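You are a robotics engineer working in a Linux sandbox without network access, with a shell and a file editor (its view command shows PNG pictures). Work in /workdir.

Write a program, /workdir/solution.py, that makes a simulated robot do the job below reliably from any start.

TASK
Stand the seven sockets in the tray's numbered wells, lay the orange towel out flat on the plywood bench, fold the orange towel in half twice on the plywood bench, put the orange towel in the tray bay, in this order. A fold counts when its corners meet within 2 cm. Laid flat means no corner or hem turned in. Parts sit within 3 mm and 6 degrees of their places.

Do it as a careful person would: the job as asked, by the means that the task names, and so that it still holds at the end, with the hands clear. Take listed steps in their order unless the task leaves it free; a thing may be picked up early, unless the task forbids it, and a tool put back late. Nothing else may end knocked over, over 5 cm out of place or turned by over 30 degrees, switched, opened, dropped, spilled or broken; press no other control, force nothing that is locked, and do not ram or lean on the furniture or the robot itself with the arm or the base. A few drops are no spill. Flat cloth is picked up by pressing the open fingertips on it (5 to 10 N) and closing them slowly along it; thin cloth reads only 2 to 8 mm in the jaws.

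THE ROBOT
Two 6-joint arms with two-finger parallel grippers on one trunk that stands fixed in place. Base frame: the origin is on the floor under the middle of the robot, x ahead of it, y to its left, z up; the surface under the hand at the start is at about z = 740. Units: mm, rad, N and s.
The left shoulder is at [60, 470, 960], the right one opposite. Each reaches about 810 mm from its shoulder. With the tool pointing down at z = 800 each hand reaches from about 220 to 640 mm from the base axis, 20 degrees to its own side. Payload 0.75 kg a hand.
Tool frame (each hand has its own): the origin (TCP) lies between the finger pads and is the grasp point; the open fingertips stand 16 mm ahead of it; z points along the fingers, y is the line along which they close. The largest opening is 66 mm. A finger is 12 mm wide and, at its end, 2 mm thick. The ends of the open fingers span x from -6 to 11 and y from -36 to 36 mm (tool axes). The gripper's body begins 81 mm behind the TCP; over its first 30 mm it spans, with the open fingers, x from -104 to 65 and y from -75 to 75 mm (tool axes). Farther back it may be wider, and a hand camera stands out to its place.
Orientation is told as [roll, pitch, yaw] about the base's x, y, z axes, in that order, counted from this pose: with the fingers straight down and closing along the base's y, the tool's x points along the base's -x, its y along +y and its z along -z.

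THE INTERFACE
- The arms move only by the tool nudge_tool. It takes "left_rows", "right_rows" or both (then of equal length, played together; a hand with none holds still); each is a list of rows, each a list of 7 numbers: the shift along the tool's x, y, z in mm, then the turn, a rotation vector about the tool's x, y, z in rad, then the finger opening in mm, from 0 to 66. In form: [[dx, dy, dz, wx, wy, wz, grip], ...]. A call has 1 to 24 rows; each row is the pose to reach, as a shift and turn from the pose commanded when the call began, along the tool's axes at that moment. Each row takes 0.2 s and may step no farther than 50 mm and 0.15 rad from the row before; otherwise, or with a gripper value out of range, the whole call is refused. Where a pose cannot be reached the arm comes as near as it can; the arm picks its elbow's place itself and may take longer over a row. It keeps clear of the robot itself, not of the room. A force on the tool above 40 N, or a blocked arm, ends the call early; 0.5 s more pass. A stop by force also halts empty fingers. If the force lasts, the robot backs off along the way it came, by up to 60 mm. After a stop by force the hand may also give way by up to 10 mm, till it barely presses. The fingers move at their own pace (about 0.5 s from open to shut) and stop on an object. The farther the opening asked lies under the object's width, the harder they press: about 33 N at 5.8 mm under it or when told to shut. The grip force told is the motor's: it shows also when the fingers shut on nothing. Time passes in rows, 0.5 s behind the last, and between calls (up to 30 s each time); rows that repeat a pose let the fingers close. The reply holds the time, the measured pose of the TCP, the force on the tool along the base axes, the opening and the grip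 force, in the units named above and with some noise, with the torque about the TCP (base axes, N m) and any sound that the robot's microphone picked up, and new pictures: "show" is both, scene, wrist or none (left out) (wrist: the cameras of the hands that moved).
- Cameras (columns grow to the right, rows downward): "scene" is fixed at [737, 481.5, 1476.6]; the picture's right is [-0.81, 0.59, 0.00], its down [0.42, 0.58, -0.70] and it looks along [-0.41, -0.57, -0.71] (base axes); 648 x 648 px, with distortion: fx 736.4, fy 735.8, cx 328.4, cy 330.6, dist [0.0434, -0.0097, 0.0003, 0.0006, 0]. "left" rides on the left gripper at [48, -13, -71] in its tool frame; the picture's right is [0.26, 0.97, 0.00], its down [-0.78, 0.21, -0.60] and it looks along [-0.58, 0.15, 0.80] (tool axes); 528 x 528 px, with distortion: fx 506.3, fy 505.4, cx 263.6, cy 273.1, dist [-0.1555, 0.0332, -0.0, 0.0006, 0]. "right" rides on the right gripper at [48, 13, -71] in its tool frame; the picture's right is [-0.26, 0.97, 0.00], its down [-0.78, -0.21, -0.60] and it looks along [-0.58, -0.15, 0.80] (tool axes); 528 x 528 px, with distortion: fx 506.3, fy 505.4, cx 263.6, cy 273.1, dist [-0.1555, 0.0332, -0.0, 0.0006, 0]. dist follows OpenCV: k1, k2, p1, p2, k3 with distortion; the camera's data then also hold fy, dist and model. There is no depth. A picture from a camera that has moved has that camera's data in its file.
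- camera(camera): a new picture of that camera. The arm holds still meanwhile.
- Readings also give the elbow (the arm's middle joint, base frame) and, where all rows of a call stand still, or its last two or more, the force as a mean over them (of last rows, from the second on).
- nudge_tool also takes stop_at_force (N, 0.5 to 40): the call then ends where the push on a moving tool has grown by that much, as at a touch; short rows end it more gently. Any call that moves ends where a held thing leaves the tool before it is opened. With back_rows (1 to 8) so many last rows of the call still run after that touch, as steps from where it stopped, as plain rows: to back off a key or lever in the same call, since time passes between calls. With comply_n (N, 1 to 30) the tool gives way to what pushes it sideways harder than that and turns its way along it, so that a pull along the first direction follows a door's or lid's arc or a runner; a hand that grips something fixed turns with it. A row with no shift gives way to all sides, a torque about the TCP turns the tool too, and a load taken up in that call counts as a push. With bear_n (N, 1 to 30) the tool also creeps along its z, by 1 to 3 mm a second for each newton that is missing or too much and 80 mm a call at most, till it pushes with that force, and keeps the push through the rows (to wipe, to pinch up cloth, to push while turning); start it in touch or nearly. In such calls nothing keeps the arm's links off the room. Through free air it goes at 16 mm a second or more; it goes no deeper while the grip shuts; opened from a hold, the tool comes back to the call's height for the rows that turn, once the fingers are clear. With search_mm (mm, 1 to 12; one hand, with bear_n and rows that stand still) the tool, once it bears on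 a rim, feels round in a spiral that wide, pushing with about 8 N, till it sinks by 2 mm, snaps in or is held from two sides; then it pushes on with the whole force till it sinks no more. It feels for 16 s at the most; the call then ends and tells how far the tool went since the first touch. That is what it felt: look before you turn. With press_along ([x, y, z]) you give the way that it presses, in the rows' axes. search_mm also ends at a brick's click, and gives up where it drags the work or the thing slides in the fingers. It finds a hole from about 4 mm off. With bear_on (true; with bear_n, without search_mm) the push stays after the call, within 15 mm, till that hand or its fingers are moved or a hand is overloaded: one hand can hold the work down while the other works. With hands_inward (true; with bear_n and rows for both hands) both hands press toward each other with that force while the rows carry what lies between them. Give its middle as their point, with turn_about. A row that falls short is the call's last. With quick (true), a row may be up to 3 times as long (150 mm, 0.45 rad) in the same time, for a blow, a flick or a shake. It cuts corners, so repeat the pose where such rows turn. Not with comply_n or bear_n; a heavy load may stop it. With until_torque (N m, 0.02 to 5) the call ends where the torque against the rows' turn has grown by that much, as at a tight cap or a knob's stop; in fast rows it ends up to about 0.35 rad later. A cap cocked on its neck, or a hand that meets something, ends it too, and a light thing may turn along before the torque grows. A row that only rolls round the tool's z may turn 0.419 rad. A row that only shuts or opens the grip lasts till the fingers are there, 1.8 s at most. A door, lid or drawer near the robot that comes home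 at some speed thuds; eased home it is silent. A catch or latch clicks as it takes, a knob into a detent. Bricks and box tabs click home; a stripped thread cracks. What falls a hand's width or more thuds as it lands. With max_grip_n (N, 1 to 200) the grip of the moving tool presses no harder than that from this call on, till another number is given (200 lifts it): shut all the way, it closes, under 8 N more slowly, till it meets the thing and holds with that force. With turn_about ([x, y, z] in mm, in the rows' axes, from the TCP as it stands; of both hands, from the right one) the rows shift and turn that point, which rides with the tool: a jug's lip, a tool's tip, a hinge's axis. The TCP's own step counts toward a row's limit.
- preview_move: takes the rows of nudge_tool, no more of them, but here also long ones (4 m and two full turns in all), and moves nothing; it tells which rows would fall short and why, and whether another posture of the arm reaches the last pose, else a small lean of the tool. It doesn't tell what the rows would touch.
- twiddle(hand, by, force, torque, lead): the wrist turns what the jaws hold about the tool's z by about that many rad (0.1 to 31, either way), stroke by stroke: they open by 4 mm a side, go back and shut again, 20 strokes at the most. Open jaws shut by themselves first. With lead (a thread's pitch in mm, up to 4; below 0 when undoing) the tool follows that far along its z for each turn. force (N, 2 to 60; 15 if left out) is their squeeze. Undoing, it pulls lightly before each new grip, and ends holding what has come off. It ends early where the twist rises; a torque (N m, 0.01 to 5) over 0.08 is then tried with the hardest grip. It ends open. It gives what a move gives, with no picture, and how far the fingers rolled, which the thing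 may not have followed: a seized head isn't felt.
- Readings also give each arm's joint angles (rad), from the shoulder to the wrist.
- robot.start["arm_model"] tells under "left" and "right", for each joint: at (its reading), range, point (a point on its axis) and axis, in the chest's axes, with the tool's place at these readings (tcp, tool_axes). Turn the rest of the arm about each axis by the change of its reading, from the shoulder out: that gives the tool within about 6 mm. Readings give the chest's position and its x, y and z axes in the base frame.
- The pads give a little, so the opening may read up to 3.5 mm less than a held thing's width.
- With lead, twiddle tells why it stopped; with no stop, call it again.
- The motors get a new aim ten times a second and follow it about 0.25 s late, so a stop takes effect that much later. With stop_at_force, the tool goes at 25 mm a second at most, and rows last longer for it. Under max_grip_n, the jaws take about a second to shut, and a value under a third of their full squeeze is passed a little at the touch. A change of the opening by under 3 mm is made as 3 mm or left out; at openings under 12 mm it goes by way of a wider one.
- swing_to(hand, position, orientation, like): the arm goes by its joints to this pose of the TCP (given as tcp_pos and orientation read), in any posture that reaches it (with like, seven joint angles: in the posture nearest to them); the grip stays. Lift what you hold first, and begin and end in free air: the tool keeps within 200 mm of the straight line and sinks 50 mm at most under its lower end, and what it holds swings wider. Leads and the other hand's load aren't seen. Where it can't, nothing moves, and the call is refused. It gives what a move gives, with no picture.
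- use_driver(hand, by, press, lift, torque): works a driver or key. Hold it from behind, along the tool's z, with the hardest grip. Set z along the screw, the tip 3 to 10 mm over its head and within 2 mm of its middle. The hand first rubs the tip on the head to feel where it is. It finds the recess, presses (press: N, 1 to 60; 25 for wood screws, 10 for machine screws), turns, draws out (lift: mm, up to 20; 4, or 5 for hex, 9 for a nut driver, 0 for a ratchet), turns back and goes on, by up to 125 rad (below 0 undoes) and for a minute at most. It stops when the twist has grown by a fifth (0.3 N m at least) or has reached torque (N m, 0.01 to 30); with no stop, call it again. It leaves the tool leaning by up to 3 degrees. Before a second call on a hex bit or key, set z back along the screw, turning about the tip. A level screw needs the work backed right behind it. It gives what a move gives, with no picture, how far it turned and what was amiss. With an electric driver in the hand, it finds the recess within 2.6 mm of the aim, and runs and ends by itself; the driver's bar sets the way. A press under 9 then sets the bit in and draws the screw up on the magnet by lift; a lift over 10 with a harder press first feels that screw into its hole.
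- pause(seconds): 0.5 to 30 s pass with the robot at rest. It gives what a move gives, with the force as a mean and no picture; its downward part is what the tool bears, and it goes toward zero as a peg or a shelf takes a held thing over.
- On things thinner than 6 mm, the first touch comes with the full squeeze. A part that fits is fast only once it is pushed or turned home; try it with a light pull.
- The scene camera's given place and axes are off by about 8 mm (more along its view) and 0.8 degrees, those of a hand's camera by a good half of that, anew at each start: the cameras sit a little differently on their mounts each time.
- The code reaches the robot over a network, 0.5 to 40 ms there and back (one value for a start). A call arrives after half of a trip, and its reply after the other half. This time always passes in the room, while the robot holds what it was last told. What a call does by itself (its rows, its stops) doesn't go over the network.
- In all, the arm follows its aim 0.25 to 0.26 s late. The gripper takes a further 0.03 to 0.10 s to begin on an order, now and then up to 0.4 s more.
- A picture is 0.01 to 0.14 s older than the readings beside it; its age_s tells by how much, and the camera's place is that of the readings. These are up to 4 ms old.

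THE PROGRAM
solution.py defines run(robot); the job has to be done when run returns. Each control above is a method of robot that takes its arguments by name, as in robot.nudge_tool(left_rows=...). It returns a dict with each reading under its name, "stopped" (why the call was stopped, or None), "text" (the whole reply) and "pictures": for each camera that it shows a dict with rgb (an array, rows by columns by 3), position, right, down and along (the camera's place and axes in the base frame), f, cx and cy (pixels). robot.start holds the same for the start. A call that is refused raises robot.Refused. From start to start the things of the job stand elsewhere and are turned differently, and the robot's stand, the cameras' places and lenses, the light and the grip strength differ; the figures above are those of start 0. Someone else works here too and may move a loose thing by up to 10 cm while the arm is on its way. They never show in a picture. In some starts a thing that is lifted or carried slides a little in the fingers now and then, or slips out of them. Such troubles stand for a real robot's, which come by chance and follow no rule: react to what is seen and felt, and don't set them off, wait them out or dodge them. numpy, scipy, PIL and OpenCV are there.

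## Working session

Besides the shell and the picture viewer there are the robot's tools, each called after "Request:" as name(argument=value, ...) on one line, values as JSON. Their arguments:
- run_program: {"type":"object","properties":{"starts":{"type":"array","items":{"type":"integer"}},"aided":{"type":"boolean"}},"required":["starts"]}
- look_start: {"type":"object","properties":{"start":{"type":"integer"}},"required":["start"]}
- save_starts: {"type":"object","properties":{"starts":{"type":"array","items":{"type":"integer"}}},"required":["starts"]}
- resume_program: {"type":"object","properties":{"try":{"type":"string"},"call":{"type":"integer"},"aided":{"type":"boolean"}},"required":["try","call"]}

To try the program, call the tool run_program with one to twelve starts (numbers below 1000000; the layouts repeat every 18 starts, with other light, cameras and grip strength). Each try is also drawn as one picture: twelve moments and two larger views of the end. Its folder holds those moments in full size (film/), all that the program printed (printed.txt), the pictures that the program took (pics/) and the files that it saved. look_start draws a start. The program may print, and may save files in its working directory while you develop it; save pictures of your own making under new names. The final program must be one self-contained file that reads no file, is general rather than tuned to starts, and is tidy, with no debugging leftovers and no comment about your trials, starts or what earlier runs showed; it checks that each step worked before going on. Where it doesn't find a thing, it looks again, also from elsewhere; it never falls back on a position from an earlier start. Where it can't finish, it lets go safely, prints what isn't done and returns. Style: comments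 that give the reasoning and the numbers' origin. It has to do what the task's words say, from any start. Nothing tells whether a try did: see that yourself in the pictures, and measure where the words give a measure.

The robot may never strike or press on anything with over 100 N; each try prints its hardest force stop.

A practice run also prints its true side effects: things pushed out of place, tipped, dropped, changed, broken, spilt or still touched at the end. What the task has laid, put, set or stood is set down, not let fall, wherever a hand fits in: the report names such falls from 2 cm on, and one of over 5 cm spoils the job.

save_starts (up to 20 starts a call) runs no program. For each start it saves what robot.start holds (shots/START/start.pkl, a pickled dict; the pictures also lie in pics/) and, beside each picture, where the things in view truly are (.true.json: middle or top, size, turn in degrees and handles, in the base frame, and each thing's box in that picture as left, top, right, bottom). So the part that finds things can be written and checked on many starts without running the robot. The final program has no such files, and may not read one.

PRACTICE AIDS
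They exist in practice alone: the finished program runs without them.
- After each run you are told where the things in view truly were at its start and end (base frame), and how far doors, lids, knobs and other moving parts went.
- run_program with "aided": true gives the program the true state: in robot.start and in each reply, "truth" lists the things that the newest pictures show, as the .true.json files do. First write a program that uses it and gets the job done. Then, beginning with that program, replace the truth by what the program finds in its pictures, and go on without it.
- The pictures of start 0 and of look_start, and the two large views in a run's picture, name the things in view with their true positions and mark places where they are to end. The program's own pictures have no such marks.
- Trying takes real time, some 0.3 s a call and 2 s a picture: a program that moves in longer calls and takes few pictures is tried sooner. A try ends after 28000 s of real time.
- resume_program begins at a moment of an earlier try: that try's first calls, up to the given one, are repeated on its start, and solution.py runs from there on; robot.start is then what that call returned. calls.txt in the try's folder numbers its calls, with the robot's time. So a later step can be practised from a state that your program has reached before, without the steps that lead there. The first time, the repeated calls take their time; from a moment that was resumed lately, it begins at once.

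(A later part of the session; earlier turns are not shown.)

```bash
cd /workdir; wc -l src/*.py dev/t15.py dev/tw.py dev/harness.py; cat src/f_towel.py
```

```text
   281 src/a_geometry.py
   250 src/b_arm.py
   204 src/c_tray.py
   140 src/d_cell.py
   519 src/e_sockets.py
   674 src/f_towel.py
    26 dev/t15.py
    53 dev/tw.py
    77 dev/harness.py
  2224 total
# ======================================================================================
# The towel
# ======================================================================================

LONG, SHORT, THICK = 434.0, 290.0, 4.0      # the towel, measured in pictures
DIAGONAL = float(np.hypot(LONG, SHORT))
# Fingertips tend to slide over flat cloth. Set down on either side of a corner, this far from
# its point, they push its hems up instead.
INSET, STRADDLE = 21.0, 64.0
SPAN = 410.0        # between the hands when a long hem is just taut
# Where the left hand lays its corner, from the bench's edge and from the tray's side: this it
# reaches wherever the tray stands, clear of the tray and of the robot's stand.
NEAR, SIDE = 62.0, 44.0
HEM_INSET = 25.0    # from a corner to where a hand takes the hem
END_PINCH = {1: (0.1, 42.0), 2: (0.16, 50.0), 4: (0.27, 58.0)}      # by layers: the hand's roll and opening
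ROUNDS = 24         # a job without mishap takes seven


class Tip:
    """A point of the towel's outline that may be a corner."""

    def __init__(self, point, inward, score):
        self.point, self.inward, self.score = point, inward, score

    @property
    def hold(self):
        return self.point + INSET * self.inward


class Shape:
    """The towel's outline on the bench, as points 1 mm apart, counter-clockwise."""

    def __init__(self, grid, mask, views=()):
        self.views = views
        contour = max(cv2.findContours(mask.astype(np.uint8), cv2.RETR_EXTERNAL, cv2.CHAIN_APPROX_NONE)[0], key=len)
        ring = ndimage.gaussian_filter1d(grid.place(contour[:, 0, ::-1]), 1.2, axis=0, mode="wrap")
        self.area = cv2.contourArea(ring.astype(np.float32), True)
        ring, self.area = ring[::int(np.sign(self.area)) or 1], abs(self.area)
        run = np.r_[0, np.cumsum(np.linalg.norm(np.diff(ring, axis=0), axis=1))]
        steps = np.arange(run[-1])
        self.ring = np.c_[np.interp(steps, run, ring[:, 0]), np.interp(steps, run, ring[:, 1]), np.full(len(steps), BENCH)]
        self.middle = at(grid.place(np.argwhere(mask).mean(0)), BENCH)

    def straight(self, index, way):
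        """The outline leaving a point: a point on it, its direction and how far it runs straight."""
        line = None
        for length in (20, 26, 34, 44, 58, 75, 100):
            points = self.ring[(index + way * np.arange(4, length)) % len(self.ring)]
            mean = points.mean(0)
            along = np.linalg.svd(points - mean, full_matrices=False)[2][0]
            if line and np.abs(np.cross(points - mean, along)[:, 2]).max() > 1.3:
                break
            line = mean, along * np.sign(along @ (points[-1] - points[0])), length
        return line

    def tips(self):
        """The outline's points, scored by how like a corner they are.

        Two hems meet sharply, square or (where the corner is creased) narrower, and run on
        straight; where folds make a point, it is blunt or its sides bend.
        """
        back, ahead = (np.roll(self.ring, k, 0) - self.ring for k in (16, -16))
        bend = np.arctan2(np.cross(ahead, back)[:, 2], (ahead * back).sum(1)) % (2 * np.pi)
        found = []
        for index in np.flatnonzero((bend == ndimage.minimum_filter1d(bend, 25, mode="wrap")) & (bend < 2.3)):
            (p, a, run_a), (q, b, run_b) = self.straight(index, 1), self.straight(index, -1)
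            angle = np.arccos(np.clip(a @ b, -1, 1))
            meet = p + a * np.cross(q - p, b)[2] / (np.cross(a, b)[2] + 1e-9)
            blunt = norm(meet - self.ring[index]) * np.tan(angle / 2)
            square = np.exp(-((angle - np.pi / 2) / (0.22 if angle > np.pi / 2 else 0.75)) ** 2)
            score = square * np.sqrt(min(run_a, 60) * min(run_b, 60)) / 60 / (1 + (blunt / 4) ** 2)
            found.append(Tip(self.ring[index], unit(a + b), max(score, 0.02)))
            found[-1].features = (angle, blunt, run_a, run_b)  #DBG
        return sorted(found, key=lambda tip: -tip.score)

    def box(self):
        """Corners of the smallest rectangle round it: near left, near right, far right, far left."""
        corners = cv2.boxPoints(cv2.minAreaRect(self.ring[:, :2].astype(np.float32)))
        corners = np.c_[corners, np.full(4, BENCH)]
        return corners[np.argsort([(bearing(c - corners.mean(0)) - np.pi / 2) % (2 * np.pi) for c in corners])]

    def corners(self):
        """The outline's points that reach farthest into the corners of its box."""
        box = self.box()
        outward = [unit(unit(c - box[k - 1]) + unit(c - box[(k + 1) % 4])) for k, c in enumerate(box)]
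        return [Tip(self.ring[(self.ring @ out).argmax()], -out, 1.0) for out in outward]

    def fits(self, length, width, short, over, bent=22):
        """True if this is a rectangle with straight sides, none too short or too long by so much.

        short may be a pair, for the long and the short sides.
        """
        corners = np.array([tip.point for tip in self.corners()])
        sides = np.linalg.norm(corners - np.roll(corners, -1, 0), axis=1)
        sides = np.roll(sides, int(sides[0] < sides[1])).reshape(2, 2) - [length, width]
        rim = np.linspace(corners, np.roll(corners, -1, 0), 16).reshape(-1, 1, 3)
        bow = np.linalg.norm(rim - self.ring, axis=2).min(1).max()
        dbg("fits", length, width, sides.ravel(), bow, self.area / length / width) if abs(self.area / length / width - 1) < 0.2 else None  #DBG
        return (sides + short).min() > 0 and sides.max() < over and bow < bent and self.area > 0.96 * length * width

    def is_flat(self):
        """A corner turned in shortens a short hem by 20 mm or more; a long one may just be wavy."""
        return self.fits(LONG, SHORT, (30, 16), 12)

    def flap_over(self, a, b):
        """The point of a flap that lies across the hem from a to b, or None.

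        Where cloth stands out beyond a hem, the hem shows as a dark line if it is uppermost.
        """
        along, across = unit(b - a), np.cross(UP, unit(b - a))
        beyond, line = (self.ring - a) @ across, np.linspace(a, b, 60)
        ring = self.ring[:, :2].astype(np.float32)
        inside = line[[cv2.pointPolygonTest(ring, (float(x), float(y)), True) > 10 for x, y, _ in line]]
        if beyond.max() < 40 or (self.middle - a) @ across > 0 or len(inside) < 8:
            return None
        part, offsets = np.linspace(0, 1, 40)[:, None], np.arange(-14, 15, 1.5)
        stretch = inside[-1] - part * along * min(norm(inside[-1] - inside[0]), 120) + 10 * UP
        lines = np.array([stretch + (p + part * (q - p)) * across for p in offsets for q in offsets])
        seam = max(view.agreement(lines, lines + along, 1.2).max() for view in self.views)
        dbg("seam", float(seam))  #DBG
        return None if seam > 0.62 else self.ring[beyond.argmax()]      # a free hem scores about 0.8, none 0.2


class TowelWork(Cell):
    """Spreads the towel, folds it and lays it in the bay."""

    def __init__(self, robot):
        super().__init__(robot)
        self.let_go_at = []     # where the hands last let go of the towel, and how sure that it was a corner
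        self.steps = []         # what was done to spread it since it last hung from one point
        self.shirt = None       # a map of the blue shirt that lies beside the free bench
        self.random = np.random.default_rng(0)

    def spot(self, x, y, z=0.0):
        """A point of the free bench right of the tray: x from the bench's edge, y from the tray's side."""
        return self.tray.place(-250 + x, -TRAY_HALF[1] - y, z)

    def measure(self, point):
        """The inverse of spot."""
        x, y, z = self.tray.local(point)
        return np.array([x + 250, -TRAY_HALF[1] - y, z])

    def in_wells(self):
        return [Socket(size, self.tray.well(size) - WELL_DEPTH * UP) for size in SIZES]

    # ---- finding ----

    def scan(self, near=None):
        """Look down on the towel until its whole outline has been seen."""
        grid = Grid(self.spot(-90, 700), self.spot(560, -330), 1.0)
        points, cover, views = grid.points(BENCH + THICK), np.full(grid.shape, np.inf), []
        blue = self.shirt[1] if self.shirt else np.zeros(grid.shape, bool)
        searches = [self.spot(x, y) for x, y in ((170, 230), (330, 120), (330, 400), (100, 480), (200, -150))]
        target, mask, tried = searches.pop(0) if near is None else near, None, []
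        for _ in range(8):
            arm = self.look_down(target, 450) or self.look_down(target, 330)
            tried.append(target)
            if arm:
                view = self.look(arm)
                orange, seen = view.resample(points, view.orange(self.tray))
                cover = np.where(seen, np.minimum(cover, orange), cover)    # folds hide bench, never the reverse
                r, _, b = cv2.split(cv2.blur(view.resample(points)[0], (5, 5)).astype(float))
                blue = np.where(seen & (orange < 0.3), 0.75 * b > r + 5, blue)
                views.append(view)
            labels, count = ndimage.label(ndimage.binary_closing(np.isfinite(cover) & (cover > 0.3), iterations=3))
            sizes = np.bincount(labels.ravel())[1:]
            if not count or sizes.max() < 2000:
                if not searches:
                    break
                target = searches.pop(0)
                continue
            mask = ndimage.binary_fill_holes(labels == 1 + sizes.argmax())
            unseen = points[ndimage.binary_dilation(mask, iterations=3) & ~mask & np.isinf(cover)]
            if len(unseen) < 12:
                break
            # Aim a little beyond the unseen stretch that lies farthest from all aims so far.
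            edge = unseen[np.min([np.linalg.norm(unseen - aim, axis=1) for aim in tried], 0).argmax()]
            target = unseen[np.linalg.norm(unseen - edge, axis=1) < 250].mean(0)
        if mask is None:
            raise Stuck("the towel is not to be seen")
        self.shirt = grid, ndimage.binary_opening(blue, iterations=3)
        shape = Shape(grid, mask, views)
        dbg_scan(self, grid, mask, shape)  #DBG
        return shape

    # ---- handling ----

    def free_for(self, pose, opening):
        """True if a hand in this pose touches nothing but the towel: the shirt would come along."""
        grid, blue = self.shirt
        near = pose[0] + np.array([(x, y, TIP) for x in (-18, 0, 18) for y in np.linspace(-1, 1, 7) * (opening / 2 + 14)]) @ pose[1].T
        return not grid.read(blue, near).any() and self.clearance((pose[0] + 3 * UP, pose[1]), opening, self.in_wells()) > 3

    def pinch_pose(self, arm, point, along, goal=None, turned=0.0, opening=STRADDLE):
        """The best pose for a pinch whose ridge runs about along this direction, or None.

        The wrist must be left room to turn the cloth by an angle on its way to goal.
        """
        best, out = (np.inf, None), arm.outward(point)
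        swing = 0.0 if goal is None else turned - wrap(arm.outward(goal) - out)
        for off in (0, -0.25, 0.25, -0.5, 0.5) if self.measure(point)[0] > 6 else ():
            towards = out + wrap(bearing(along) + off - out, np.pi)
            for yaw in (towards, towards + np.pi):
                spin = max(abs(wrap(yaw - out)), abs(wrap(yaw - out) + swing))
                pose = arm.holding_pose(point + THICK * UP, yaw, towards, most=0.7) if spin < 2.75 else None
                if pose and self.free_for(pose, opening):
                    cost = 2 * abs(off) + 0.2 * spin + norm(lean_and_yaw(pose[1])[0])
                    best = min(best, (cost, pose), key=lambda option: option[0])
        return best[1]

    def touch(self, arm, pose, opening, force):
        """Bring the fingertips just over the cloth. Returns the options that press them down on it."""
        self.park(*[other for other in self.arms if other is not arm and other.grip > 0])
        self.travel(arm, (pose[0] + 45 * UP, pose[1]), grip=opening)
        miss = self.creep(arm, (pose[0] + 3 * UP, pose[1]), -UP, (20, 8, 0))
        dbg("touch miss", miss)  #DBG
        return dict(bear_n=force, press_along=[float(k) for k in arm.command[1].T @ -UP])

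    def pinch(self, arm, pose, opening=STRADDLE, force=5.0, follow=np.zeros(3)):
        """Press the fingertips on the cloth and close them slowly. True if cloth is in the jaws.

        The hand moves by follow for each millimetre that a finger closes.
        """
        press = self.touch(arm, pose, opening, force)
        if force > 5:
            self.set_grip(arm, opening, 6, **press)
            dbg('pressed', arm.tip, 'outer z', arm.tip[2] - BENCH - arm.gap / 2 * abs(arm.pose[1][2, 1]), arm.force)  #DBG
        for _ in range(3):      # cloth that slides off a pad is taken for a loss, and halts the fingers
            grips = np.r_[[arm.gap] * 5, np.linspace(arm.gap - 4, 0, 12), 0, 0]
            (pos, axes), closed = arm.goal, (arm.gap - np.maximum(grips, 8)).clip(0) / 2
            if not self.play({arm: [(pos + k * follow, axes) for k in closed]}, {arm: grips}, **press):
                break
        dbg("pinch", arm.name, "tip", arm.tip, "lean", norm(lean_and_yaw(pose[1])[0]), "force", arm.force, "GAP", arm.gap)  #DBG
        return arm.gap > 1.0

    def rolled_pose(self, arm, tip, way, roll, opening, most=0.76, yaw=None):
        """The pose that closes along way, with the finger on that side raised by roll; or None.

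        To reach out, it leans only about the closing line, which leaves the roll as it is.
        """
        out = arm.outward(tip)
        towards = out + wrap(bearing(way) + np.pi / 2 - out, np.pi)
        yaw = towards if yaw is None else yaw + wrap(towards - yaw, np.pi)
        for pitch in np.arange(0, most, 0.03):
            axes = turn(roll * np.cross(way, UP)) @ tool_axes(yaw, pitch, towards)
            pos = tip - TIP * axes[:, 2] + 5.4 * abs(axes[2, 0]) * UP
            if arm.reaches(pos, axes) and self.free_for((pos, axes), opening):
                return pos, axes
        return None

    def end_pose(self, arm, end, way, layers):
        """The pose with one fingertip on the bench before the towel's end and the other on its layers.

        way points into the cloth. None if out of reach.
        """
        roll, opening = END_PINCH[layers]
        tip = end - 8 * way + opening / 2 * (np.cos(roll) * way + np.sin(roll) * UP)
        return self.rolled_pose(arm, tip, way, roll, opening, 0.76 if layers == 1 else 0.31)

    def pinch_end(self, arm, pose, way, layers):
        """Push a folded end up against the finger that stays on it. True if all layers are in the jaws."""
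        self.pinch(arm, pose, END_PINCH[layers][1], 10.0, way - abs(pose[1][2, 1]) * UP)
        return arm.gap > 2.0 * layers - (layers == 1)

    def sweep(self, routes, speed=150.0, **options):
< truncated lines 277-439 >
... < 4:
                self.steps.append("turn")
                return self.turn_over(shape)
        if "hem" not in self.steps and self.steps.count("pair") < 4:
            for point, score in self.let_go_at:     # a corner stays creased from the pinch
                for tip in sorted(tips, key=lambda tip: norm(tip.hold - point))[:1]:
                    tip.score = max(tip.score, 0.9 * score) if norm(tip.hold - point) < 30 else tip.score
            pair = self.best_pair(tips)
            if pair:
                flap = shape.flap_over(*(tip.point for tip in pair[0])) if self.steps[-1:] == ["diagonal"] else None
                if flap is not None and self.peel(min(tips, key=lambda tip: norm(tip.point - flap)), pair[0][0]):
                    return None
                self.steps.append("pair")
                return self.shake_out(*pair)
        # What stays rolled up along a diagonal is hung from one of its sides.
        ends = [point for point, _ in self.let_go_at] if self.steps[-1:] == ["diagonal"] else []
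        tips = [tip for tip in tips if self.trail_pose(tip)[0]]
        if not tips:
            return self.upset(shape)
        # Chance has a say, so that a pinch that fails is not tried for ever.
        return self.trail(max(tips, key=lambda tip: (0.15 + tip.score) * norm(tip.point - shape.middle) * self.random.uniform(0.6, 1)
                              * (0.3 if any(norm(tip.hold - end) < 40 for end in ends) else 1)))

    def peel(self, flap, corner):
        """Turn a flap back off the hem that starts at corner; lifted, the hem would carry it like a washing line.

        False if the flap is out of reach.
        """
        arm, goal = self.right, self.spot(-25, self.measure(corner.point)[1] + 0.85 * norm(flap.point - corner.point), 25)
        turned = 0.6 * wrap(bearing(goal - corner.point) - bearing(flap.point - corner.point))
        pose = self.pinch_pose(arm, flap.hold, flap.inward, goal, turned)
        if pose is None:
            return False
        self.steps.append("peel")
        if self.pinch(arm, pose):
            yaw, way = lean_and_yaw(pose[1])[1], goal - flap.hold
            self.sweep({arm: [(flap.hold + k * way + z * UP, yaw + k * turned) for k, z in ((0.1, 70), (0.4, 130), (0.8, 80), (1, 0))]})
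        self.give_up_hold()
        return True

    def turn_over(self, shape):
        """Comb out a towel that lies nearly flat: hang it by its near hem and lay it down forwards."""
        left, side, hold = self.left, SIDE - 4, self.hang_over_edge(shape, SIDE - 4)
        if hold is None:
            return self.give_up_hold()
        yaws, span = hold
        # The left hand lets go as low as it can while the free hem comes up on the bench.
        ends = [(300, 20), (300, 40)] + [(x, 65) for x in range(300, 100, -10)]
        poses = (left.holding_pose(self.spot(x, side, z), yaws[left], left.outward(self.spot(x, side)), most=1.7, slack=10) for x, z in ends)
        x, z = next(end for end, pose in zip(ends, poses) if pose and self.clearance(pose, 30.0, self.in_wells()) > 3)
        arc = [((215 + k * k * (x - 215)) * np.sin(k * np.pi / 2), z + (215 - z) * np.cos(k * np.pi / 2), span) for k in np.arange(1, 7) / 6]
        dbg('turn end', x, z)  #DBG
        if self.abreast(yaws, *arc, side=side):
            return self.give_up_hold()
        self.let_go_at = []
        self.release(*self.arms, opening=40.0)

    def slide(self, shape, place, layers):
        """Press on the towel's leading side and draw it along, until its near left corner is at place."""
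        a, b = (tip.point for tip in shape.corners()[:2])
        if self.tray.distance(shape.ring).min() < -5:      # the tray would come along
            return self.upset(shape)
        arm, way = self.right, place - norm(a - b) / 2 * heading(self.tray.yaw + np.pi / 2) - (a + b) / 2
        lead = shape.ring[((shape.ring - shape.middle) @ way / np.linalg.norm(shape.ring - shape.middle, axis=1)).argmax()]
        points = np.linspace(lead - 35 * unit(way), shape.middle, 6) + 7 * (layers - 1) * UP
        poses = (self.pinch_pose(arm, point, point - arm.shoulder, opening=20.0) for point in points)
        pose = next((pose for pose in poses if pose), None)
        if pose is None:
            return self.upset(shape)
        press = self.touch(arm, pose, 20.0, 5.0)
        self.set_grip(arm, 20.0, 6, **press)
        self.play({arm: arm.glide(arm.goal, (arm.goal[0] + way, arm.goal[1]), 8)}, **press)
        self.shift(arm, 70 * UP, step=20)
        tell(self, 'slid')  #DBG

    def upset(self, shape):
        """Lift the towel by its top layer alone, so that any folds fall open, and lay it on the free bench."""
        inward = [unit(shape.middle - point) for point in shape.ring[::40]]
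        places = [(shape.middle, heading(k * np.pi / 4)) for k in range(4)]
        places += [(point + 45 * way, way) for point, way in zip(shape.ring[::40], inward)]
        self.random.shuffle(places)
        self.steps, self.let_go_at = [], []
        for point, along in places:
            for arm in self.arms[::-1]:
                # The layers' height is not known: the fingers feel their way down from above them.
                pose = self.pinch_pose(arm, at(point, BENCH + 30), along, opening=44.0)
                if pose and self.clearance((pose[0] - 18 * UP, pose[1]), 44.0, self.in_wells()) > 3:
                    if self.pinch(arm, pose, 44.0, 7.0):
                        self.sweep({arm: [(at(point, BENCH + 470), lean_and_yaw(pose[1])[1])]})
                    return self.give_up_hold()
        raise Stuck("the towel lies out of reach")

    # ---- folding ----

    def corner_in(self, view, guess, inward):
        """The square corner near guess, with hems along the tray's sides, that fits a picture best.

        The hems tell where it is even when its point is hidden.
        """
        signs = np.sign([inward @ heading(self.tray.yaw), inward @ heading(self.tray.yaw + np.pi / 2)])
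        steps = np.arange(-50.0, 71)
        points = (guess + steps[:, None, None] * signs[0] * heading(self.tray.yaw)
                  + steps[:, None] * signs[1] * heading(self.tray.yaw + np.pi / 2))
        orange, seen = view.resample(points, view.orange(self.tray))
        votes = np.where(orange > 0.3, 1.0, -1.0) * seen
        inside = votes[::-1, ::-1].cumsum(0).cumsum(1)[::-1, ::-1]
        return points[np.unravel_index((inside - 3 * (np.abs(steps[:, None]) + np.abs(steps))).argmax(), inside.shape)]

    def laying_axes(self, arm, point, way):
        """How to hold an end that is to fall along way: with the finger on that side as high as reach allows."""
        poses = (self.rolled_pose(arm, point, way, roll, 8.0, yaw=lean_and_yaw(arm.goal[1])[1]) for roll in np.arange(0.12, -0.4, -0.06))
        return next((pose[1] for pose in poses if pose), arm.goal[1])

    def steer(self, tips, axes):
        """Bring fingertips to points, allowing for the lag that their last move left.

        What two hands lag towards each other is the pull of the hem, and is left alone.
        """
        lags = {arm: arm.goal[0] - arm.pose[0] for arm in tips}
        sideways, paths = np.mean([lag[1] for lag in lags.values()]), {}
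        for arm, lag in lags.items():
            twist = arm.goal[1] @ arm.pose[1].T
            paths[arm] = arm.glide(arm.goal, (tips[arm] - TIP * axes[arm][:, 2] + [lag[0], sideways, lag[2]], twist @ axes[arm]), 16)
        return self.play({arm: path + path[-1:] for arm, path in paths.items()})

    def lay_end(self, arm, way, layers):
        """Pin the layers with one finger while the other opens along way, and the held end falls after it."""
        press = dict(bear_n=5.0, press_along=[float(k) for k in arm.command[1].T @ -UP])
        self.set_grip(arm, 0.0, 6, **press)
        dbg('pinned', arm.name, self.measure(arm.tip), arm.gap)  #DBG
        (pos, axes), grips = arm.goal, np.linspace(arm.gap + 8, END_PINCH[layers][1] + 6, 9)
        along = axes[:, 1] * np.sign(axes[:, 1] @ way)
        path = [(pos + (grip - arm.gap) / 2 * along, axes) for grip in grips]
        self.play({arm: path + path[-1:]}, {arm: np.r_[grips, grips[-1]]}, **press)
        dbg('opened', arm.name, self.measure(arm.tip - arm.gap / 2 * along), self.measure(arm.tip + arm.gap / 2 * along))  #DBG

    def fold_across(self, shape):
        """Halve the flat towel's width.

        The left hand does not reach the far hem. So the towel is hung from its near hem and laid
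        down forwards, and the held half is drawn back over the other.
        """
        ahead, leftward = heading(self.tray.yaw), heading(self.tray.yaw + np.pi / 2)
        hold = self.hang_over_edge(shape, SIDE + 4)
        for stages in (((65, 200), (176, 178)), ((165, 135), (105, 105))):
            if hold is None or self.abreast(hold[0], *[(x, z, hold[1]) for x, z in stages], side=SIDE + 4):
                return self.give_up_hold()
            self.wait(0.5)
        tell(self, 'f1 drawn')  #DBG
        # The upper layer will have the shorter way round the second fold, so it is set off by half of that.
        lanes = {arm: self.measure(arm.tip)[1] - P['dy'] for arm in self.arms}
        corners = {arm: self.spot(40, lanes[arm] - 18 * arm.side, THICK) for arm in self.arms}
        axes = {arm: self.laying_axes(arm, self.spot(72, lanes[arm], 12), -ahead) for arm in self.arms}
        # The hands stay high until they are over their places: rubbing, one layer would take the other along.
        for short, height in ((50, 75), (P['dx'] + 6, 50), (P['dx'], 30), (P['dx'], 18)):
            if self.steer({arm: self.spot(self.measure(corners[arm])[0] + short, lanes[arm], height) for arm in self.arms}, axes):
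                return self.give_up_hold()
            if height > 40:
                corners = {arm: self.corner_in(self.look(arm), corners[arm], ahead - arm.side * leftward) for arm in self.arms}
                dbg('corners', spots(self, np.array(list(corners.values()))))  #DBG
        tell(self, 'f1 over')  #DBG
        for arm in self.arms:
            self.lay_end(arm, -ahead, 1)
        tell(self, 'f1 laid')  #DBG
        self.lift_off(*self.arms)

    def fold_along(self, shape):
        """Lay the right end of the folded strip on its left end.

        It is carried low: hanging high from one point, its sides would curl into a tube.
        """
        arm, (a, b, c, d) = self.right, (tip.point for tip in shape.corners())
        way = unit(a - b)
        across = np.cross(way, UP)
        pose = self.end_pose(arm, b + P['hold'] * unit(c - b), way, 2)
        if pose is None or not self.pinch_end(arm, pose, way, 2):
            return self.give_up_hold()
        tell(self, 'f2 pinched')  #DBG
        hold, yaw = at(arm.tip, BENCH), lean_and_yaw(pose[1])[1]
        goal = a + ((hold - b) @ across - P['fx']) * across - P['fy'] * way
        dbg('f2 goal', spots(self, np.array([a, b, c, d, hold, goal])))  #DBG
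        route = [(hold + 25 * way + 55 * UP, yaw), (hold + 55 * way + 70 * UP, yaw), (goal - 30 * way + 70 * UP, yaw)]
        axes = {arm: self.laying_axes(arm, goal + 22 * UP, way)}
        if self.sweep({arm: route}) or any(self.steer({arm: goal - k * way + z * UP}, axes) for k, z in ((8, 55), (0, 40), (0, 28))):
            return self.give_up_hold()
        tell(self, 'f2 over')  #DBG
        self.lay_end(arm, way, 2)
        tell(self, 'f2 laid')  #DBG
        self.lift_off(arm)

    def stow(self, shape):
        """Carry the folded towel into the bay by its open end, which keeps the layers together.

        Where the left hand does not reach that end, the right one takes it and turns it about.
        """
        a, b, c, d = (tip.point for tip in shape.corners())
        way = unit(b + c - a - d)
        goals = {arm: self.tray.place(BAY_X, 68 * arm.side, TRAY_FLOOR) for arm in self.arms}
        plans = ((arm, part, self.end_pose(arm, a + part * (d - a), way, 4)) for part in (0.45, 0.4, 0.35, 0.3) for arm in self.arms
                 if arm.holding_pose(goals[arm], 0, arm.outward(goals[arm]), most=0.5))
        arm, part, pose = next((plan for plan in plans if plan[2]), (None,) * 3)
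        if pose is None:
            return self.slide(shape, self.spot(30, 38), 4)
        if not self.pinch_end(arm, pose, way, 4):
            return self.give_up_hold()
        tell(self, 'st pinched')  #DBG
        goal = goals[arm] + arm.side * (part - 0.5) * (SHORT / 2) * heading(self.tray.yaw)
        hold, yaw, trailing = at(arm.tip, BENCH), lean_and_yaw(pose[1])[1], heading(self.tray.yaw - arm.side * np.pi / 2)
        route = [(hold + 30 * way + 90 * UP, yaw), (hold + 60 * way + 265 * UP, yaw)]
        yaw += bearing(trailing) - bearing(way)
        route += [(goal + 160 * trailing + 255 * UP, yaw)]
        # The fold touches down near the bay's end, and the hand comes down on an arc round it.
        arc = [(goal + k * trailing + z * UP, yaw) for k, z in ((160, 193), (135, 168), (80, 150), (33, 108), (8, 55))]
        if self.sweep({arm: route}) or self.sweep({arm: arc}, 100):
            return self.give_up_hold()
        self.steer({arm: goal + 28 * UP}, {arm: self.laying_axes(arm, goal + 22 * UP, -trailing)})
        tell(self, 'st over')  #DBG
        self.lay_end(arm, -trailing, 4)
        tell(self, 'st laid')  #DBG
        self.lift_off(arm)

    def handle_towel(self):
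        """Spread, fold and stow the towel, going by its outline after each step.

        A step that missed is tried again; one that spoilt the folds sends the work back to spreading.
        """
        steps = (self.spread, self.fold_across, self.fold_along, self.stow)
        stage, repeats = 0, 0
        for _ in range(ROUNDS):
            shape = self.scan((self.spot(170, 230), self.spot(120, 240), self.spot(120, 140), self.tray.pos)[stage])
            in_bay = (np.abs(self.tray.local(shape.ring) - [BAY_X, 0, 0])[:, :2] < BAY_HALF + 12).all()     # its top is seen a little too large
            packet = shape.fits(LONG / 2, SHORT / 2, *((45, 30) if in_bay else (25, 30)), 32)
            flat = shape.is_flat() and self.hem_poses(shape)
            shown = (True, flat, shape.fits(LONG, SHORT / 2, 22, 22, 28), packet, packet and in_bay)
            before, stage = stage, max(k for k in (0, 1, stage, stage + 1) if shown[k])
            repeats = repeats + 1 if stage == before > 0 else 0
            self.steps, self.let_go_at = ([], []) if stage else (self.steps, self.let_go_at)
            dbg("STAGE", before, stage, repeats, self.steps)  #DBG
            closeups(self, shape, before, stage)  #DBG
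            if stage == len(steps):
                return shape
            if (stage < before and shape.area < 0.6 * LONG * SHORT) or repeats > 2:
                stage = 0
                self.upset(shape)
            else:
                steps[stage](shape)
        raise Stuck("the towel is not " + ("laid flat", "folded", "folded twice", "in the bay")[stage])
```

```bash
cd /workdir; sed -n 275,442p src/f_towel.py
```

```text
                for k in np.arange(1, count + 1) / count:
                    paths[arm].append(self.carrying_pose(arm, a + k * (b - a), yaw_a + k * (yaw_b - yaw_a)))
        return self.play({arm: path + path[-1:] for arm, path in paths.items()}, **options)

    @staticmethod
    def carrying_pose(arm, tip, yaw):
        """The most upright pose for the fingertips at a point, or as near to it as they come."""
        out = arm.outward(tip)
        towards = out + np.pi * (norm((tip - arm.shoulder)[:2]) < 300)
        for short in range(0, 400, 5):
            pose = arm.holding_pose(tip - short * heading(out), yaw, towards, most=1.7, slack=10)
            if pose:
                return pose
        raise Stuck(f"the {arm.name} hand does not reach {tip.round()}")

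    def release(self, *arms, opening=30.0):
        """Open the fingers and raise the hands."""
        self.play({arm: [arm.goal] * 4 for arm in arms}, {arm: np.linspace(8, opening, 4) for arm in arms})
        self.lift_off(*arms)

    def lift_off(self, *arms):
        self.play({arm: arm.glide(arm.goal, (arm.goal[0] + 70 * UP, arm.goal[1]), 20) for arm in arms})

    def give_up_hold(self):
        """After a miss or a slip: lower what still hangs in a hand onto the free bench, and let go."""
        for arm in self.arms:
            if arm.grip == 0 and arm.gap > 1.0 and arm.tip[2] > BENCH + 40:
                self.park(self.other(arm)) if self.other(arm).gap <= 1.0 else None
                yaw = lean_and_yaw(arm.goal[1])[1]
                self.sweep({arm: [(at(self.spot(230, 200), arm.tip[2]), yaw), (self.spot(80, 90, 40), yaw)]})
        for arm in self.arms:
            if arm.grip < OPEN:
                self.release(arm)

    def trail_pose(self, tip):
        """The right hand's pinch for trail (or None), the line's two ends and the turn on the way."""
        start, end = self.spot(392, 412), self.spot(55, 15)
        turned = wrap(bearing(start - end) - bearing(tip.inward))
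        return self.pinch_pose(self.right, tip.hold, tip.inward, end, turned), start, end, turned

    def trail(self, tip):
        """Hang the towel from a tip and lay it out in a line that ends where the left hand reaches.

        What hangs lowest, and so trails last, is always a corner.
        """
        arm, (pose, start, end, turned) = self.right, self.trail_pose(tip)
        self.steps = []
        if not self.pinch(arm, pose):
            return self.give_up_hold()
        yaw = lean_and_yaw(pose[1])[1]
        route = [(at(tip.hold, BENCH + 160), yaw), ((tip.hold + start) / 2 + 400 * UP, yaw + turned / 2), (start + 540 * UP, yaw + turned / 2)]
        route += [(start + k * (end - start) + z * UP, yaw + turned * (1 + k) / 2) for k, z in ((0, 490), (0.25, 400), (0.7, 170), (1, 10))]
        if self.sweep({arm: route}):
            return self.give_up_hold()
        self.let_go_at = [(arm.tip, tip.score)]
        self.release(arm)

    def abreast(self, yaws, *stages, side=SIDE):
        """Lead both hands through stages of (x, height, distance between them), side by side."""
        return self.sweep({arm: [(self.spot(x, side + span * (arm is self.right), z), yaws[arm]) for x, z, span in stages]
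                           for arm in self.arms})

    def lift_by_two(self, poses):
        """Pinch with both hands and raise them a little. True if both hold the towel."""
        return (all(self.pinch(arm, poses[arm]) for arm in self.arms)
                and not self.sweep({arm: [(at(arm.tip, BENCH + 90), lean_and_yaw(arm.goal[1])[1])] for arm in self.arms})
                and min(arm.gap for arm in self.arms) > 1.0)

    def shake_out(self, tips, poses, yaws):
        """Lift the towel by two tips, draw it taut between them and lay it down towards the robot."""
        left, right = self.arms
        if not self.lift_by_two(poses) or self.abreast(yaws, (200, 350, norm(left.tip - right.tip) - 15)):
            return self.give_up_hold()
        diagonal = norm(tips[0].point - tips[1].point) > LONG + 20
        span, near, side = (DIAGONAL - 2 * INSET, 52, 24) if diagonal else (SPAN, NEAR, SIDE)      # short of the shirt
        self.steps.append("diagonal" if diagonal else "hem")
        # Touching down as far ahead as the left hand reaches leaves a way to drag the free hem straight.
        far = next(x for x in range(390, 150, -5)
                   if left.holding_pose(self.spot(x, side, 260), yaws[left], left.outward(self.spot(x, side)), most=1.7, slack=10))
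        stages = (far, 320), (far, 270), (far - 25, 215), (near + 40, 45), (near, 10)
        if self.abreast(yaws, *[(x, z, span) for x, z in stages], side=side):
            return self.give_up_hold()
        self.let_go_at = [(arm.tip, 1.0 if diagonal else tip.score) for arm, tip in zip(self.arms, tips)]
        self.release(left, right)

    def hem_poses(self, shape):
        """Each hand's pinch of the near hem, close to its corner; None if out of reach."""
        a, b = (tip.point for tip in shape.corners()[:2])
        poses = {}
        for arm, point in ((self.left, a + HEM_INSET * unit(b - a)), (self.right, b + HEM_INSET * unit(a - b))):
            point = shape.ring[np.linalg.norm(shape.ring - point, axis=1).argmin()]
            poses[arm] = self.measure(point)[0] > 10 and self.end_pose(arm, point, np.cross(UP, unit(b - a)), 1)
        return poses if all(poses.values()) else None

    def hang_over_edge(self, shape, side):
        """Lift the towel by its near hem and lower its free hem behind the bench's edge.

        Drawn over that edge, a hem cannot tuck under. Returns the hands' yaws and distance, or None.
        """
        a, b = (tip.point for tip in shape.corners()[:2])
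        poses, way = self.hem_poses(shape), np.cross(UP, unit(b - a))
        yaws = {arm: lean_and_yaw(poses[arm][1])[1] + self.tray.yaw - bearing(way) for arm in self.arms}
        if not all(self.pinch_end(arm, poses[arm], way, 1) for arm in self.arms):
            return None
        tell(self, 'hem pinched')  #DBG
        span = min(LONG, norm(a - b) + 28) - 2 * HEM_INSET + 14     # the soft arms yield 14 mm to keep the hem taut
        for stages in (((60, 150), (-25, 315)), ((-25, 215),)):
            if self.abreast(yaws, *[(x, z, span) for x, z in stages], side=side):
                return None
            self.wait(0.7)      # lets the swing die down
        return yaws, span

    # ---- spreading ----

    def pair_poses(self, a, b):
        """Each hand's pinch of two tips and its yaw for laying them down; None if out of reach."""
        line, poses, yaws = bearing(b.point - a.point), {}, {}
        for arm, tip, inward in ((self.left, a, line), (self.right, b, line + np.pi)):
            # With the line between the hands along the bench's edge, the cloth leaves each hand half forward.
            turned = wrap(-np.pi / 2 - line) + wrap(inward + arm.side * np.pi / 4 - bearing(tip.inward))
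            poses[arm] = self.pinch_pose(arm, tip.hold, tip.inward, self.spot(NEAR, 230 - 195 * arm.side), turned)
            if poses[arm] is None:
                return None
            yaws[arm] = lean_and_yaw(poses[arm][1])[1] + turned
        return poses, yaws

    def best_pair(self, tips):
        """The two tips that promise most, with their pinches; None if no pair is worth a try."""
        options = []
        for a in tips:
            for b in tips:
                span = norm(a.point - b.point)
                if span > SHORT + 10 and (a.point - b.point)[1] > 0.3 * span:
                    # A long hem is the aim. Only opposite corners lie farther apart; laid down
                    # from those, the towel shows all four.
                    if span < LONG + 20:
                        options.append((np.interp(span, (SHORT + 10, LONG - 30), (0.4, 1)) * a.score * b.score, a, b))
                    elif "diagonal" not in self.steps:
                        options.append((0.1 + 0.02 * (a.score + b.score) + 1e-4 * span, a, b))
        for worth, a, b in sorted(options, key=lambda option: -option[0]):
            plan = worth > 0.06 and self.pair_poses(a, b)
            if plan:
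                dbg("PAIR", worth, a.point, b.point)  #DBG
                return ((a, b), *plan)
        return None

    def spread(self, shape):
        """Take the towel a step nearer to lying flat."""
        tips, (a, b, _, _) = shape.tips(), (tip.point for tip in shape.corners())
        if shape.area > 0.68 * LONG * SHORT and (a - b) @ heading(self.tray.yaw + np.pi / 2) > max(330, 0.9 * norm(a - b)):
            if not self.hem_poses(shape) and self.steps[-3:] != ["slide"] * 3:
                self.steps.append("slide")
                return self.slide(shape, self.spot(40, 22), 1)
            if self.hem_poses(shape) and self.steps.count("turn") < 4:
                self.steps.append("turn")
                return self.turn_over(shape)
        if "hem" not in self.steps and self.steps.count("pair") < 4:
            for point, score in self.let_go_at:     # a corner stays creased from the pinch
                for tip in sorted(tips, key=lambda tip: norm(tip.hold - point))[:1]:
                    tip.score = max(tip.score, 0.9 * score) if norm(tip.hold - point) < 30 else tip.score
            pair = self.best_pair(tips)
            if pair:
                flap = shape.flap_over(*(tip.point for tip in pair[0])) if self.steps[-1:] == ["diagonal"] else None
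                if flap is not None and self.peel(min(tips, key=lambda tip: norm(tip.point - flap)), pair[0][0]):
                    return None
                self.steps.append("pair")
                return self.shake_out(*pair)
        # What stays rolled up along a diagonal is hung from one of its sides.
```

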